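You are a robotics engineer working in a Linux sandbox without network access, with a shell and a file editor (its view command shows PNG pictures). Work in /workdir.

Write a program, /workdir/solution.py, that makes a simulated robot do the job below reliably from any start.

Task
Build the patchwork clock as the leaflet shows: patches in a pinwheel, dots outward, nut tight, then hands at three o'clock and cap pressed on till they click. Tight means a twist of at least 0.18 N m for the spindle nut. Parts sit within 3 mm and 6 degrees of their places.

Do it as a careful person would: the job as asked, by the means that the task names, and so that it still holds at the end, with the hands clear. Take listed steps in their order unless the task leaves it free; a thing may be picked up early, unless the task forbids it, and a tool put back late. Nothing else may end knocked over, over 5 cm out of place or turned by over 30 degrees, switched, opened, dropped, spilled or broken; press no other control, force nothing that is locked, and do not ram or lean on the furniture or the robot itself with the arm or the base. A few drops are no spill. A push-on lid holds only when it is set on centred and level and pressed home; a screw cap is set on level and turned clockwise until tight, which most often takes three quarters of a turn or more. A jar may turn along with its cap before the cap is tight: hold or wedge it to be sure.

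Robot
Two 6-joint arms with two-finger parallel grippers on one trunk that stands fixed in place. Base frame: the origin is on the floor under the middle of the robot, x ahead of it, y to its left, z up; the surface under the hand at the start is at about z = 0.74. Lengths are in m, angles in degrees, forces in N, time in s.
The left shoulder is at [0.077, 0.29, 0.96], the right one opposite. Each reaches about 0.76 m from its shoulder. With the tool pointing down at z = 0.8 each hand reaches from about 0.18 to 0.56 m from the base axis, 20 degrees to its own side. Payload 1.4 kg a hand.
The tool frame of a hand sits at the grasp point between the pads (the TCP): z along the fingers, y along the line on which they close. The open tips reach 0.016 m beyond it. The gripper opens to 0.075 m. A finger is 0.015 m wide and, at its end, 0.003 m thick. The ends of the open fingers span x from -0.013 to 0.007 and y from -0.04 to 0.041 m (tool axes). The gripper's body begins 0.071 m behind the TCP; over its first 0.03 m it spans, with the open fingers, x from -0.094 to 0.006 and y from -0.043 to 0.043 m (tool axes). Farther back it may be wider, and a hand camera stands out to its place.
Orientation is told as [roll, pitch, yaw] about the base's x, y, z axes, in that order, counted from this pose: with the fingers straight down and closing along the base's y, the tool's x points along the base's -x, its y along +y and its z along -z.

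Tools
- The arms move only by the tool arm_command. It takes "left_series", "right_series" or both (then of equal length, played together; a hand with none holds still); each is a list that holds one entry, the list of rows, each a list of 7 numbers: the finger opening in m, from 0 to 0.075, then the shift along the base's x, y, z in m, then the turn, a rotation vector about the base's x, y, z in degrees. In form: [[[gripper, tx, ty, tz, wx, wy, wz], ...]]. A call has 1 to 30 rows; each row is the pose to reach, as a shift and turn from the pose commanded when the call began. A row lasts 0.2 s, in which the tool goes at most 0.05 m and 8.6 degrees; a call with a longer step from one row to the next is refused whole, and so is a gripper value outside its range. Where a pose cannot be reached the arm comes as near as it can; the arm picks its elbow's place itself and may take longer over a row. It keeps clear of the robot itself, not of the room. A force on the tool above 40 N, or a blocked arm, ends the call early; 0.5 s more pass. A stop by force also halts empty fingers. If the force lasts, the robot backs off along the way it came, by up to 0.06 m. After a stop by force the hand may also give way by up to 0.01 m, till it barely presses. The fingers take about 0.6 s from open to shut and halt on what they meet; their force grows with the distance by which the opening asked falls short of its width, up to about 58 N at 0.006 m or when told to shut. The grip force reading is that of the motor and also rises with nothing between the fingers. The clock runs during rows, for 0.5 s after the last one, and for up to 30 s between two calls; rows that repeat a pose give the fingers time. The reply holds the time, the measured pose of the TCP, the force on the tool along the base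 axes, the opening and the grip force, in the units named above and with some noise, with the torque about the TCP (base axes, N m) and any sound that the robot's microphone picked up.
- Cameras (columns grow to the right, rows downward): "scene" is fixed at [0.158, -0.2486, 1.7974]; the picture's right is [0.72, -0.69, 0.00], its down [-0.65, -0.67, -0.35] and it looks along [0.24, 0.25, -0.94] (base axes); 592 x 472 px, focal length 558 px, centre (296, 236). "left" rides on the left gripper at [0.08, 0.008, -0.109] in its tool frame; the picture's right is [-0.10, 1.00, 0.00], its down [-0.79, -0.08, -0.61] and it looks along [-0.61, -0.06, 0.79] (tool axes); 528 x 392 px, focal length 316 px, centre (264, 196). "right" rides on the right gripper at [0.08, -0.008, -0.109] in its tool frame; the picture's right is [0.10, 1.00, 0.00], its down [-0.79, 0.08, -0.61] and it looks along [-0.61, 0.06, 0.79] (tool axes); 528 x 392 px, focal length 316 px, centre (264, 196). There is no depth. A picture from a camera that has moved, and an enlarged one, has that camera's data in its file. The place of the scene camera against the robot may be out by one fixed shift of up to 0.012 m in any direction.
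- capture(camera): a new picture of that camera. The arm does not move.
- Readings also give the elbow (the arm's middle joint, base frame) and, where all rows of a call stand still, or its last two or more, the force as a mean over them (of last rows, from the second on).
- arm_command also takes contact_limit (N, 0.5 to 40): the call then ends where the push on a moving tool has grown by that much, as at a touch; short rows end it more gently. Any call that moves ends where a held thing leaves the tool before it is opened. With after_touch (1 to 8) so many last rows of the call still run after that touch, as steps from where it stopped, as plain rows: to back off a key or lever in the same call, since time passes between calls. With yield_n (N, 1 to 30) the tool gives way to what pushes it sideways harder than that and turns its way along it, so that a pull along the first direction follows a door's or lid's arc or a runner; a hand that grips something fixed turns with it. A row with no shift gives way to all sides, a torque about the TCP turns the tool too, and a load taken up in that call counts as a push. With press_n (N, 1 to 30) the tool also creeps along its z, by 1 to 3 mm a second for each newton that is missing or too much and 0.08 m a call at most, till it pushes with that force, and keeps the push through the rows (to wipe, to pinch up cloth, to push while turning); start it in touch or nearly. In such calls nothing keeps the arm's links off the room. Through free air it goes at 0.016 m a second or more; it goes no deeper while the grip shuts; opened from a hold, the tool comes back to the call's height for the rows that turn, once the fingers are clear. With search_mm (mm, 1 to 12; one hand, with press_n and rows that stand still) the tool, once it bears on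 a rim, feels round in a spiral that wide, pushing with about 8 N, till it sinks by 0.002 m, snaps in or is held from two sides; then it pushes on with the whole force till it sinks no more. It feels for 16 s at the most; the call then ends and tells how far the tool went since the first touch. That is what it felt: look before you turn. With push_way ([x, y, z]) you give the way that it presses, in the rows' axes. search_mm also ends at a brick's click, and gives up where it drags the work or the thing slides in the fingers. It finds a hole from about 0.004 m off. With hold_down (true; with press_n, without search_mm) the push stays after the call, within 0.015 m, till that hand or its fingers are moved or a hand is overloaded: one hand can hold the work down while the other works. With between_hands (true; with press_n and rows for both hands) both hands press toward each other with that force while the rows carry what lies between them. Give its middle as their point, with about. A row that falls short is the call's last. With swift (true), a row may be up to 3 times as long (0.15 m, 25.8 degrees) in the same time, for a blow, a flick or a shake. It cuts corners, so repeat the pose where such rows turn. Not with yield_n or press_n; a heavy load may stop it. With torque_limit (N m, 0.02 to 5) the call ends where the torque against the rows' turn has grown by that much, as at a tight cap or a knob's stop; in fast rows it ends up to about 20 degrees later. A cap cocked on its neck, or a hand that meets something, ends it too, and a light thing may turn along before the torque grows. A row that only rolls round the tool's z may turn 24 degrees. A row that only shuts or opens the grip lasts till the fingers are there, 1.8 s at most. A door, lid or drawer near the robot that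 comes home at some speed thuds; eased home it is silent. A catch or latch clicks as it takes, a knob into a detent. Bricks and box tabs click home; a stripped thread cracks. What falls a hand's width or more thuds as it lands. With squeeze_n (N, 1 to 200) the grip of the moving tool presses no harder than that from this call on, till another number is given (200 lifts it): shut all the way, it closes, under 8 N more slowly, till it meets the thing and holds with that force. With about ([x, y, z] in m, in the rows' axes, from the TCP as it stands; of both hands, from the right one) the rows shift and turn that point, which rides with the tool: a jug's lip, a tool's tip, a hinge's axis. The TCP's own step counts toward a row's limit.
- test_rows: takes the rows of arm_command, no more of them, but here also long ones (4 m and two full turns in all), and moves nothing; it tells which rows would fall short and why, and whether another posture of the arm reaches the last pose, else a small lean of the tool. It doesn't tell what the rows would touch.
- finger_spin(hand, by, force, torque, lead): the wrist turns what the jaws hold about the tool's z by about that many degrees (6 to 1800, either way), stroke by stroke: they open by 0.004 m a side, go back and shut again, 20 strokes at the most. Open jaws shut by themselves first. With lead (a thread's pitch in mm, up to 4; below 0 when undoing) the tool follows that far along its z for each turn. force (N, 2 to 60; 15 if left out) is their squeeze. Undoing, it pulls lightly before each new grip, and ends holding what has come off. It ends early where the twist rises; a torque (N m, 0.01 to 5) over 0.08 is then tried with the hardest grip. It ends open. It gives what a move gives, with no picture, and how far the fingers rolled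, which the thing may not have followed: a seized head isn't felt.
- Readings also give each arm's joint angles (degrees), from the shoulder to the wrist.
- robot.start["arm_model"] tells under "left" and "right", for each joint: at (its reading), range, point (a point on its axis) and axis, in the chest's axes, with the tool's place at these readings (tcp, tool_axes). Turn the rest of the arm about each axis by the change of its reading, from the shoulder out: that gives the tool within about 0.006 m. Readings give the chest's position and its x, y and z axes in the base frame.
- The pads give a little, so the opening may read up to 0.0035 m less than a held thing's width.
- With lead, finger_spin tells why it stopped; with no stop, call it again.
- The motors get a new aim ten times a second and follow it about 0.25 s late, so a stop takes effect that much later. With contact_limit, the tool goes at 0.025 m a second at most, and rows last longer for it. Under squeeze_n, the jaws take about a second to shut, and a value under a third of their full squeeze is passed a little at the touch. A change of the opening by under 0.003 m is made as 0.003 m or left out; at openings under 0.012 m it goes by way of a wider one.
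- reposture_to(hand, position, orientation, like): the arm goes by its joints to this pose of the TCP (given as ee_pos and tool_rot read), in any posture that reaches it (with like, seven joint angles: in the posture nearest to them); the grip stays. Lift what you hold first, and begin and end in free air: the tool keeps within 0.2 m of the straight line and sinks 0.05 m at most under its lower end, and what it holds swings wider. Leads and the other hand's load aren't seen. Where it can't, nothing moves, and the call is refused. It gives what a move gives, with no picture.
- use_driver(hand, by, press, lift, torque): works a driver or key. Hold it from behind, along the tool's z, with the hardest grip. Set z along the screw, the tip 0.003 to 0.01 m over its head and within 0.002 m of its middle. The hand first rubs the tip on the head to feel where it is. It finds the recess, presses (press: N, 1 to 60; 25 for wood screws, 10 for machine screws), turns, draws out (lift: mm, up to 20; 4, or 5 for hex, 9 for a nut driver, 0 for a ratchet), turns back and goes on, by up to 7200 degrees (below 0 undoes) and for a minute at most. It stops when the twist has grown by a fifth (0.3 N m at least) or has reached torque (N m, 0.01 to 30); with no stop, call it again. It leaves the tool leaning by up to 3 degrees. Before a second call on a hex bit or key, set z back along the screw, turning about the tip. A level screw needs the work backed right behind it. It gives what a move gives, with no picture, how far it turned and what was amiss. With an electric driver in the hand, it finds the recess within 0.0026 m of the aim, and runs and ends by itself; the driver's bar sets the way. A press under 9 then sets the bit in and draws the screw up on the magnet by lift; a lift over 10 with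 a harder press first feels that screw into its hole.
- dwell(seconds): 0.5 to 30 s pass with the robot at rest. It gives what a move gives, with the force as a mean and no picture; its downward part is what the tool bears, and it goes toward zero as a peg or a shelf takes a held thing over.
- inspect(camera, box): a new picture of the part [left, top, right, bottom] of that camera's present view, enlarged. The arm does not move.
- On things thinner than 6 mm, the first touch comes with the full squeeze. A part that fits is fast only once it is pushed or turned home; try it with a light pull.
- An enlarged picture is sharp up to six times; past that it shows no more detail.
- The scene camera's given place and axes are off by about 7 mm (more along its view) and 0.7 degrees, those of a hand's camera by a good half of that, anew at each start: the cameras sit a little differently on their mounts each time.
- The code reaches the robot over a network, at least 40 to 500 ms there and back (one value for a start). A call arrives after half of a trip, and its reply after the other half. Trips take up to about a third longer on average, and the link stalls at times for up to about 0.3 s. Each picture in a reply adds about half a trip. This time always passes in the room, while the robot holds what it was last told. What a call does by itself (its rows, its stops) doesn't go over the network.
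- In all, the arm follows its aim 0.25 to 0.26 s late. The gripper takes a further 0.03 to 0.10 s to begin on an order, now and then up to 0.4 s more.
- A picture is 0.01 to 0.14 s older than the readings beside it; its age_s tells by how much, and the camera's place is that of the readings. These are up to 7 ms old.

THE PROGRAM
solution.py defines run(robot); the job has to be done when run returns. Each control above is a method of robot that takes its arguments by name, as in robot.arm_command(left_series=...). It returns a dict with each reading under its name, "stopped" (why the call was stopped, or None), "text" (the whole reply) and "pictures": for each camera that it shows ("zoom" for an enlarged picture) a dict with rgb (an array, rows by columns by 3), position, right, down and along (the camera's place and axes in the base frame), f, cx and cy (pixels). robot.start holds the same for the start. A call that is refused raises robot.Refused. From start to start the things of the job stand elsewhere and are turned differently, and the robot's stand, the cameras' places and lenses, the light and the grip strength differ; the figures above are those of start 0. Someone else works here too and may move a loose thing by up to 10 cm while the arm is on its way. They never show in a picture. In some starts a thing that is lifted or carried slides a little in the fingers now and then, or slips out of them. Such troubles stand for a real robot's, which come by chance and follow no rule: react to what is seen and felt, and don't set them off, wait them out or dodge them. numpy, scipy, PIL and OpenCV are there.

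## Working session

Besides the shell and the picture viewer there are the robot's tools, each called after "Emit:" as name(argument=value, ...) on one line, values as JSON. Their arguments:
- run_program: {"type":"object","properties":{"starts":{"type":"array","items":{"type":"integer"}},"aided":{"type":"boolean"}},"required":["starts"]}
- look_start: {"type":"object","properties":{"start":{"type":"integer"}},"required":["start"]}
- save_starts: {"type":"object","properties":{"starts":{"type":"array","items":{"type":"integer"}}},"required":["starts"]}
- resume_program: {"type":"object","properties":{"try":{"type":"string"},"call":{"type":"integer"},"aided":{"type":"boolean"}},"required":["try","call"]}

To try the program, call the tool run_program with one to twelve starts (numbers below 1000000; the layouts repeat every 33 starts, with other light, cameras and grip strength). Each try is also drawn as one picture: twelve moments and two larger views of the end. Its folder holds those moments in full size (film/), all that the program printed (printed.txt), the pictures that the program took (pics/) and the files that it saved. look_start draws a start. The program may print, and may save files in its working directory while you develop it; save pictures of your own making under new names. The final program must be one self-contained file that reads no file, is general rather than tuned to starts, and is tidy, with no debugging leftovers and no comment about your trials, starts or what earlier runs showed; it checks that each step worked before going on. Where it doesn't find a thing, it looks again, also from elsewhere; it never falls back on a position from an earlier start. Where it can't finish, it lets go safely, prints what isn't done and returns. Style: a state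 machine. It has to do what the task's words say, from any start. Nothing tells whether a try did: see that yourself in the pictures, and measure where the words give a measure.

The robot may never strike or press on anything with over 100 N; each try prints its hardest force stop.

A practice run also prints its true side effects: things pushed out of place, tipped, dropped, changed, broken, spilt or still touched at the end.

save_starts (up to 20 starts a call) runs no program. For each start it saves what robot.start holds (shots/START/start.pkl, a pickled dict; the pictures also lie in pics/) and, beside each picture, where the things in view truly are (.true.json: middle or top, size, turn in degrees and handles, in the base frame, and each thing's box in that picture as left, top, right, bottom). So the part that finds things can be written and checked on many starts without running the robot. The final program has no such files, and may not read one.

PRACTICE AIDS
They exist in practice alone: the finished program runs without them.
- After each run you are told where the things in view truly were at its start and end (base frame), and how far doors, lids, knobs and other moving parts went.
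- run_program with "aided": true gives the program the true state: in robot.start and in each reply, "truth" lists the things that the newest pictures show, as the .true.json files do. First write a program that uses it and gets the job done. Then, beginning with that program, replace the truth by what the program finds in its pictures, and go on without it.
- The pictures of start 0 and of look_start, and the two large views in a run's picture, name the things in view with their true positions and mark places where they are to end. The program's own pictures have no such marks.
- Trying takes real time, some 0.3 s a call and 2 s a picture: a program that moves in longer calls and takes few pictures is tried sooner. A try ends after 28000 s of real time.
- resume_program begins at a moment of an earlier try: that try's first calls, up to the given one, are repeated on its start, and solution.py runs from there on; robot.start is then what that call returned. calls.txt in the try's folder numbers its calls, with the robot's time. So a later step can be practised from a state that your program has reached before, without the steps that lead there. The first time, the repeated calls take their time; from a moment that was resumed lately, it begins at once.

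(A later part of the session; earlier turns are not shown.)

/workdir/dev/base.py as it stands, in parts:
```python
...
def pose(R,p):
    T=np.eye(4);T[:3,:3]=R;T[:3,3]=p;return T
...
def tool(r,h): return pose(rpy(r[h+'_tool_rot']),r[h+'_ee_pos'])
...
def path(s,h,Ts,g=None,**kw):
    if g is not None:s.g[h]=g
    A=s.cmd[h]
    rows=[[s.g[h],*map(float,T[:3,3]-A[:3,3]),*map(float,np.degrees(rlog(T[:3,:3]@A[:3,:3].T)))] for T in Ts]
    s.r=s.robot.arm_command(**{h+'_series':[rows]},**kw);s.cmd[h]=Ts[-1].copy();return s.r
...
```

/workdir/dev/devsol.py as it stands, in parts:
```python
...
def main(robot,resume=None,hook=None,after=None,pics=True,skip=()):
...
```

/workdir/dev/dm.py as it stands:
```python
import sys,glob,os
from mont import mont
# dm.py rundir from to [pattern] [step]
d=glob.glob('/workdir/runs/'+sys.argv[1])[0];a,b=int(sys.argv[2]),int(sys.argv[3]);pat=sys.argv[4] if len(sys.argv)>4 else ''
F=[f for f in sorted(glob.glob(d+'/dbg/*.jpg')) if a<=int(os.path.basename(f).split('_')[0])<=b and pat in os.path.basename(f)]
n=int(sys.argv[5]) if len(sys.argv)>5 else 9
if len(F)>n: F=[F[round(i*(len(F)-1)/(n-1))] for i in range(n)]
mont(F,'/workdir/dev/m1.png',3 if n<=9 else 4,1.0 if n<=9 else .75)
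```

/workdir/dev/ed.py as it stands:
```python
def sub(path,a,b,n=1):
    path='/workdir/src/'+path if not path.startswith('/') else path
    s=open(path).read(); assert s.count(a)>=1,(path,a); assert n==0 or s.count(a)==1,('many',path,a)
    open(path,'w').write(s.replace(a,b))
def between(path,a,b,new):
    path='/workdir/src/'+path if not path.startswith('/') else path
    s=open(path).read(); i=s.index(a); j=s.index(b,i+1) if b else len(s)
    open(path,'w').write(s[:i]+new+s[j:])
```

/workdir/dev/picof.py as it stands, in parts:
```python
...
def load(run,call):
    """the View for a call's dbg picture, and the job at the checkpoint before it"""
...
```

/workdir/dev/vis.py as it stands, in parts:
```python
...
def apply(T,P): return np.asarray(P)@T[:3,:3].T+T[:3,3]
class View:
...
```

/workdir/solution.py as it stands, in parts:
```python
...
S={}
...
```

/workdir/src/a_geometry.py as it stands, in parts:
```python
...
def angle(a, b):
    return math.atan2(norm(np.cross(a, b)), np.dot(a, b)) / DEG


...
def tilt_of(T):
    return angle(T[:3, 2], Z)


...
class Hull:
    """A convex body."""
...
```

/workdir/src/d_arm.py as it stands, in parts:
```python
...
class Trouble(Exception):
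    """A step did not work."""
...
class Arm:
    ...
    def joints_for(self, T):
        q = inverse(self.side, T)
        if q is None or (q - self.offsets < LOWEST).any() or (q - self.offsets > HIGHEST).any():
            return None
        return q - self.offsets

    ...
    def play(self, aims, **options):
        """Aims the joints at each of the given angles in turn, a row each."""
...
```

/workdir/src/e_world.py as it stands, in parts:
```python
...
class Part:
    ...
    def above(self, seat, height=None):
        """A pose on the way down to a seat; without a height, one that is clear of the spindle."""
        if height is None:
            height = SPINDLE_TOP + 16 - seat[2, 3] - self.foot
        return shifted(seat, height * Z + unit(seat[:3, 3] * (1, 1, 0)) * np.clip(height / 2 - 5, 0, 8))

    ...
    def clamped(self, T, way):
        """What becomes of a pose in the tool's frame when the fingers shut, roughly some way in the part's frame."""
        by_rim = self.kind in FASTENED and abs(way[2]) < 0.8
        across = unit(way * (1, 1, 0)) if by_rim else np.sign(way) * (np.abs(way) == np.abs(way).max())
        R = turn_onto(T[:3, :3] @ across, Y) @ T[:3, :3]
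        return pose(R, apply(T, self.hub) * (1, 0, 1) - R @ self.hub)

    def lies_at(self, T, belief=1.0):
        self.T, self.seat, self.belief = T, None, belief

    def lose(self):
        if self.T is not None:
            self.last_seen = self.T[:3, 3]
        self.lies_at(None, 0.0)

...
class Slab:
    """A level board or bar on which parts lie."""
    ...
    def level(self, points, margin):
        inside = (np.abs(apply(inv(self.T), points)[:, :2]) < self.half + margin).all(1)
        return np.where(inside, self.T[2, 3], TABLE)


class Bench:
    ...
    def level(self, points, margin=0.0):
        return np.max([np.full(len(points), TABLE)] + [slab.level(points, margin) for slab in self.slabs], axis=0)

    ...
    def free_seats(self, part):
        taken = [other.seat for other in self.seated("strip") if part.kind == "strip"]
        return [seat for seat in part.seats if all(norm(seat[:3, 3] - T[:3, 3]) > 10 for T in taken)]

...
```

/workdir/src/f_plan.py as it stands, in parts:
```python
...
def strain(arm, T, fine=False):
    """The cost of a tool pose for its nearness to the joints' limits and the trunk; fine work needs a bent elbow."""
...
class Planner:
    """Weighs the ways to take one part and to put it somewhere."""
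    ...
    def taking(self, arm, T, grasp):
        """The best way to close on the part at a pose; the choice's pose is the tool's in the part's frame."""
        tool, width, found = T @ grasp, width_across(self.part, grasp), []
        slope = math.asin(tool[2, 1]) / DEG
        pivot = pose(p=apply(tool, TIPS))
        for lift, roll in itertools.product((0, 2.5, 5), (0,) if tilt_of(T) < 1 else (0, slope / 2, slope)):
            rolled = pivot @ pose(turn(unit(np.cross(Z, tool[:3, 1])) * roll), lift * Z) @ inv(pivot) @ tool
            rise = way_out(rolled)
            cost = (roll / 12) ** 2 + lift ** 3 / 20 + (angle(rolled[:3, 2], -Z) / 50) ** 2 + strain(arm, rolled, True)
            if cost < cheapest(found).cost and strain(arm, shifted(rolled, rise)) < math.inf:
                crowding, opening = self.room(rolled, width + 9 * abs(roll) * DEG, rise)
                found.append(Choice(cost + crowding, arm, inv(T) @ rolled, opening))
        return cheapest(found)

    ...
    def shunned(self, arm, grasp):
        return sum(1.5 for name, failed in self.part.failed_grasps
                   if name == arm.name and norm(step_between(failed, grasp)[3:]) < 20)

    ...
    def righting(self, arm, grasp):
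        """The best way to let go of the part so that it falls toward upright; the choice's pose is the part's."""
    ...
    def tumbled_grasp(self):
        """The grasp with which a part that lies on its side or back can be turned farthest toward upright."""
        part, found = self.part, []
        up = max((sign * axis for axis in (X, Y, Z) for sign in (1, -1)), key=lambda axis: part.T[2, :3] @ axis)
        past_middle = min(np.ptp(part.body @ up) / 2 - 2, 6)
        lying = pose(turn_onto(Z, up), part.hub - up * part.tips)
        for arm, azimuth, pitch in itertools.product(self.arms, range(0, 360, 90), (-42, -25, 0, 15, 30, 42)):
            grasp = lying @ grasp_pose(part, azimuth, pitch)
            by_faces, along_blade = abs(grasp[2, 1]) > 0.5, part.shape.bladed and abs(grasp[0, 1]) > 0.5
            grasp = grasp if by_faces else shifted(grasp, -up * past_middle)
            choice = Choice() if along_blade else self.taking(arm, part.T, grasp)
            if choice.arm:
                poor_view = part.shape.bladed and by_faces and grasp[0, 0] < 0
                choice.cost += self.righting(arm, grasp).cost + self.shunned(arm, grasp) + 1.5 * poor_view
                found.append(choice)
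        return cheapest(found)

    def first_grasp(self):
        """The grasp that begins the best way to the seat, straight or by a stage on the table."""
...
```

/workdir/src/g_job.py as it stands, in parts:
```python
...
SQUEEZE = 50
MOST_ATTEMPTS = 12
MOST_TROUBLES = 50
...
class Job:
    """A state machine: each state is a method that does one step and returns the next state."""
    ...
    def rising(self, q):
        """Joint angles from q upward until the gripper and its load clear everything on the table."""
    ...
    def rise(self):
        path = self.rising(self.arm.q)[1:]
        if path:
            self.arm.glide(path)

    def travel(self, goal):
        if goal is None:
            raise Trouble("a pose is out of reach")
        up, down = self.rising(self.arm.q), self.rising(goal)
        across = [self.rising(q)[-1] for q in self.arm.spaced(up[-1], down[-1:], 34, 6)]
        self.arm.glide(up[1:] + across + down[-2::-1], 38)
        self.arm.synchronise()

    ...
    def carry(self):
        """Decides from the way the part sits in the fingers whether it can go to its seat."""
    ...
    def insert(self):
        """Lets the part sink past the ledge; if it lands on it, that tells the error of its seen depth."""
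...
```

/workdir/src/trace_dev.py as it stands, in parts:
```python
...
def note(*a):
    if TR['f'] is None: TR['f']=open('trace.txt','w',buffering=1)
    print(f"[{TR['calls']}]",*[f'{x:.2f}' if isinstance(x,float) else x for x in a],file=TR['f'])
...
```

```bash
cd /workdir && for d in 042_start142 043_start145 044_start144; do echo == $d; dev/tr $d 0 9999 "STATE|TROUB|held|RESULT|identify.* 0\.[5-9][0-9] \[" 130 | awk '/STATE/{printf "%s%s ", $1,$3; next} {print}' | head -40; done
```

```text
== 042_start142
[598]bring [599] KEY stopped in row 10 (left hand) the held thing left the tool; the commanded pose is now the measured one
[599] TEXT stopped in row 10 (left hand): the held thing left the tool; the commanded pose is now the measured one
[600] TROUBLE the left arm was stopped: stopped in row 10 (left hand): the held thing left the tool; the commanded pose is now the
[600]recover [601]choose [601]find [605] identify teal patch True 0.63 0.63 1.00 0.58 [440.5 225.44 760.56] 178.78
[605]verify [608] identify teal patch True 0.67 0.67 1.00 0.62 [443.46 225.38 761.73] 179.17
[611] identify teal patch True 0.68 0.68 1.00 0.63 [441.38 225.42 762.12] 178.56
[614] identify teal patch True 0.77 0.77 1.00 0.72 [449.88 230.26 747.4] 177.44
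[614]plan [614]approach [618]pick [629] held 0.97 0.76 [0.1 -0.12 -0.03 -0.95 -0.04 -0.75] w 55.40
[629]carry [629]set_down [635]choose [635]find [639] identify teal patch True 0.89 0.89 1.00 0.84 [250.43 86.93 768.19] 89.83
[639]verify [639]plan [639]approach [645]choose [645]verify [645]plan [645]approach [648]pick [661] held 0.82 0.82 [-0.05 -0.2 -0.16 0.75 -0.32 -0.29] w 55.10
[661]carry [661]set_down [668]choose [668]verify [668]plan [668]approach [672]pick [685] held 0.88 0.88 [0.02 0.29 -0.07 -1.36 -0.08 -0.23] w 55.10
[685]carry [685]bring [689] held 0.92 0.88 [0. 0.04 0.07 -0.07 0.06 -0.02] w 55.10
[691] held 0.93 0.88 [0. 0.01 0. -0.01 0.01 -0.] w 55.10
[691]align [705] held 0.90 0.76 [-0.03 -0.03 -0.05 0.03 -0.14 -0.02] w 55.10
[708] held 0.91 0.88 [0.05 -0.02 -0.04 0.05 0.04 0.04] w 55.10
[711] held 0.90 0.88 [0.01 -0.02 0.01 0.03 0.01 -0.01] w 55.10
[712]insert [715] held 0.92 0.73 [-0.05 0.03 0.03 -0.05 -0.05 -0.03] w 55.10
[716]align [718] held 0.89 0.88 [0.07 -0.04 -0.06 0.07 0.05 0.03] w 55.10
[719]insert [722] held 0.90 0.76 [-0.07 0.03 0.07 -0.03 -0.05 -0.03] w 55.10
[723]align [723]insert [726] held 0.87 0.74 [0.08 -0.08 -0.06 0.27 0.1 0.07] w 55.10
[727]align [727]lower [731] held 0.86 0.75 [0.01 -0. -0. 0.01 0.02 -0.] w 55.10
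[732]release [738] RESULT teal patch True 0.84 0.87 [0.01 0.31 0.6 0.31 -0.35 0.37]
[738]choose == 043_start145
[517]recover [518]set_down [525]choose [525]find [531] identify strip 4 False 0.95 0.95 1.00 0.95 [268.18 78.06 748.31] 42.68
[531] identify strip 4 True 0.95 0.95 1.00 0.90 [268.19 78.06 748.3] 42.68
[533]verify [533]plan [533]approach [536]pick [544] TROUBLE the strip 4 is not in the fingers
[544]recover [545]set_down [551]choose [551]find [555] identify strip 4 True 0.71 0.71 1.00 0.66 [278.54 83.71 751.49] 90.54
[557]verify [560] identify strip 4 True 0.78 0.78 1.00 0.73 [278.38 84.42 751.48] 90.60
[563] identify strip 4 True 0.86 0.86 1.00 0.81 [277.62 86.49 753.97] 88.46
[563]plan [563]approach [568]pick [581] held 0.89 0.73 [-0.14 -2.99 0.1 0.34 -0.19 -0.22] w 12.70
[581]carry [581]set_down [588]choose [588]find [593] identify strip 4 True 0.78 0.78 1.00 0.73 [279.88 -72.7 751.24] 89.29
[595]verify [595]plan [595]approach [598]pick [611] held 0.78 0.71 [0.28 3.05 -0.31 -1.13 0.28 0.07] w 13.00
[611]carry [611]set_down [617]choose [617]find [621] identify strip 4 False 0.89 0.89 1.00 0.89 [282.88 -76.01 747.63] 42.36
[621] identify strip 4 True 0.88 0.88 1.00 0.73 [279.95 -71.32 753.36] 137.64
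[623]verify [623]plan [623]approach [628]pick [638] TROUBLE the strip 4 is not in the fingers
[638]recover [639]set_down [645]choose [645]find [649] identify strip 4 True 0.70 0.70 1.00 0.65 [274.78 80.2 751.68] 91.04
[651]verify [654] identify strip 4 False 0.51 0.51 1.00 0.51 [279.9 82.09 756.91] 82.47
[654] identify strip 4 True 0.74 0.74 1.00 0.69 [274.65 79.62 751.55] 90.66
[657] identify strip 4 True 0.79 0.79 1.00 0.74 [281.77 80.47 754.11] 90.04
[657]plan [657]approach [662]pick [679] held 0.90 0.86 [-0.67 -3.06 1.03 0.33 -1.39 -0.29] w 12.70
[679]carry [679]set_down [685]choose [685]find [689] identify strip 4 False 0.70 0.70 1.00 0.70 [281.32 0.07 739.03] 0.86
[689] identify strip 4 True 0.90 0.90 1.00 0.85 [281.27 -0.24 747.54] 178.40
[693]verify [693]plan [693]approach [696]pick [709] held 0.93 0.76 [0.06 -0.05 0.14 -1.1 -1.36 -0.23] w 54.90
[709]carry [709]set_down [716]choose [716]find [720] identify strip 4 False 0.87 0.87 1.00 0.87 [279.43 -22.18 745.39] 38.98
[720] identify strip 4 True 0.84 0.84 1.00 0.79 [279.14 -22.28 745.64] 39.22
[724]verify [724]plan [724]approach [729]pick [754] held 0.77 0.76 [0.37 1.52 -0.72 -21.41 -0.12 -0.55] w 22.60
[754]carry [754]set_down [760]choose [760]finish [762]report == 044_start144
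[1163]choose [1163]find [1204] identify minute hand False 0.78 0.51 1.00 0.71 [349.74 -211.24 738.87] 0.36
[1204] identify minute hand True 0.78 0.50 1.00 0.65 [349.72 -211.21 738.94] 0.41
[1208]verify [1211] identify minute hand False 0.74 0.46 1.00 0.66 [348.92 -211.86 739.64] 2.84
[1211] identify minute hand True 0.75 0.46 1.00 0.61 [348.9 -211.86 739.62] 3.11
[1214] identify minute hand False 0.81 0.52 1.00 0.72 [347.23 -211.67 747.91] 178.83
[1214] identify minute hand True 0.81 0.52 1.00 0.67 [347.23 -211.67 747.91] 178.83
[1217] identify minute hand True 0.79 0.54 1.00 0.69 [349.61 -210.91 738.38] 1.93
[1220] identify minute hand False 0.78 0.51 1.00 0.71 [349.78 -211.79 737.52] 1.00
[1220] identify minute hand True 0.78 0.51 1.00 0.66 [349.78 -211.79 737.53] 1.06
[1220]plan [1220]approach [1223]pick [1234] held 0.73 0.90 [-0.11 -0.06 0.13 -0.15 0.12 -0.05] w 14.80
[1234]carry [1234]set_down [1240]choose [1240]verify [1240]plan [1240]approach [1245]pick [1254] held 0.85 0.83 [-0.41 -0.35 0.53 1.63 -0.04 -0.93] w 14.80
[1254]carry [1254]bring [1257] held 0.48 0.83 [0.44 0.34 -0.74 -1.94 -0.06 0.33] w 14.80
[1259] held 0.54 0.82 [0.13 0.16 -0.22 -1.04 0.15 0.37] w 14.80
[1259]align [1267]insert [1270] held 0.42 0.82 [0.35 0.07 -0.51 -0.25 0.25 0.33] w 14.80
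[1271]align [1275]insert [1280] held 0.45 0.70 [0.37 0. -0.45 0.41 0.07 0.21] w 14.80
[1281]align [1281]lower [1281]click [1285]release [1291] RESULT minute hand True 0.64 0.90 [-0.48 0.07 1.04 0.56 1.14 0.]
[1291]choose 
```

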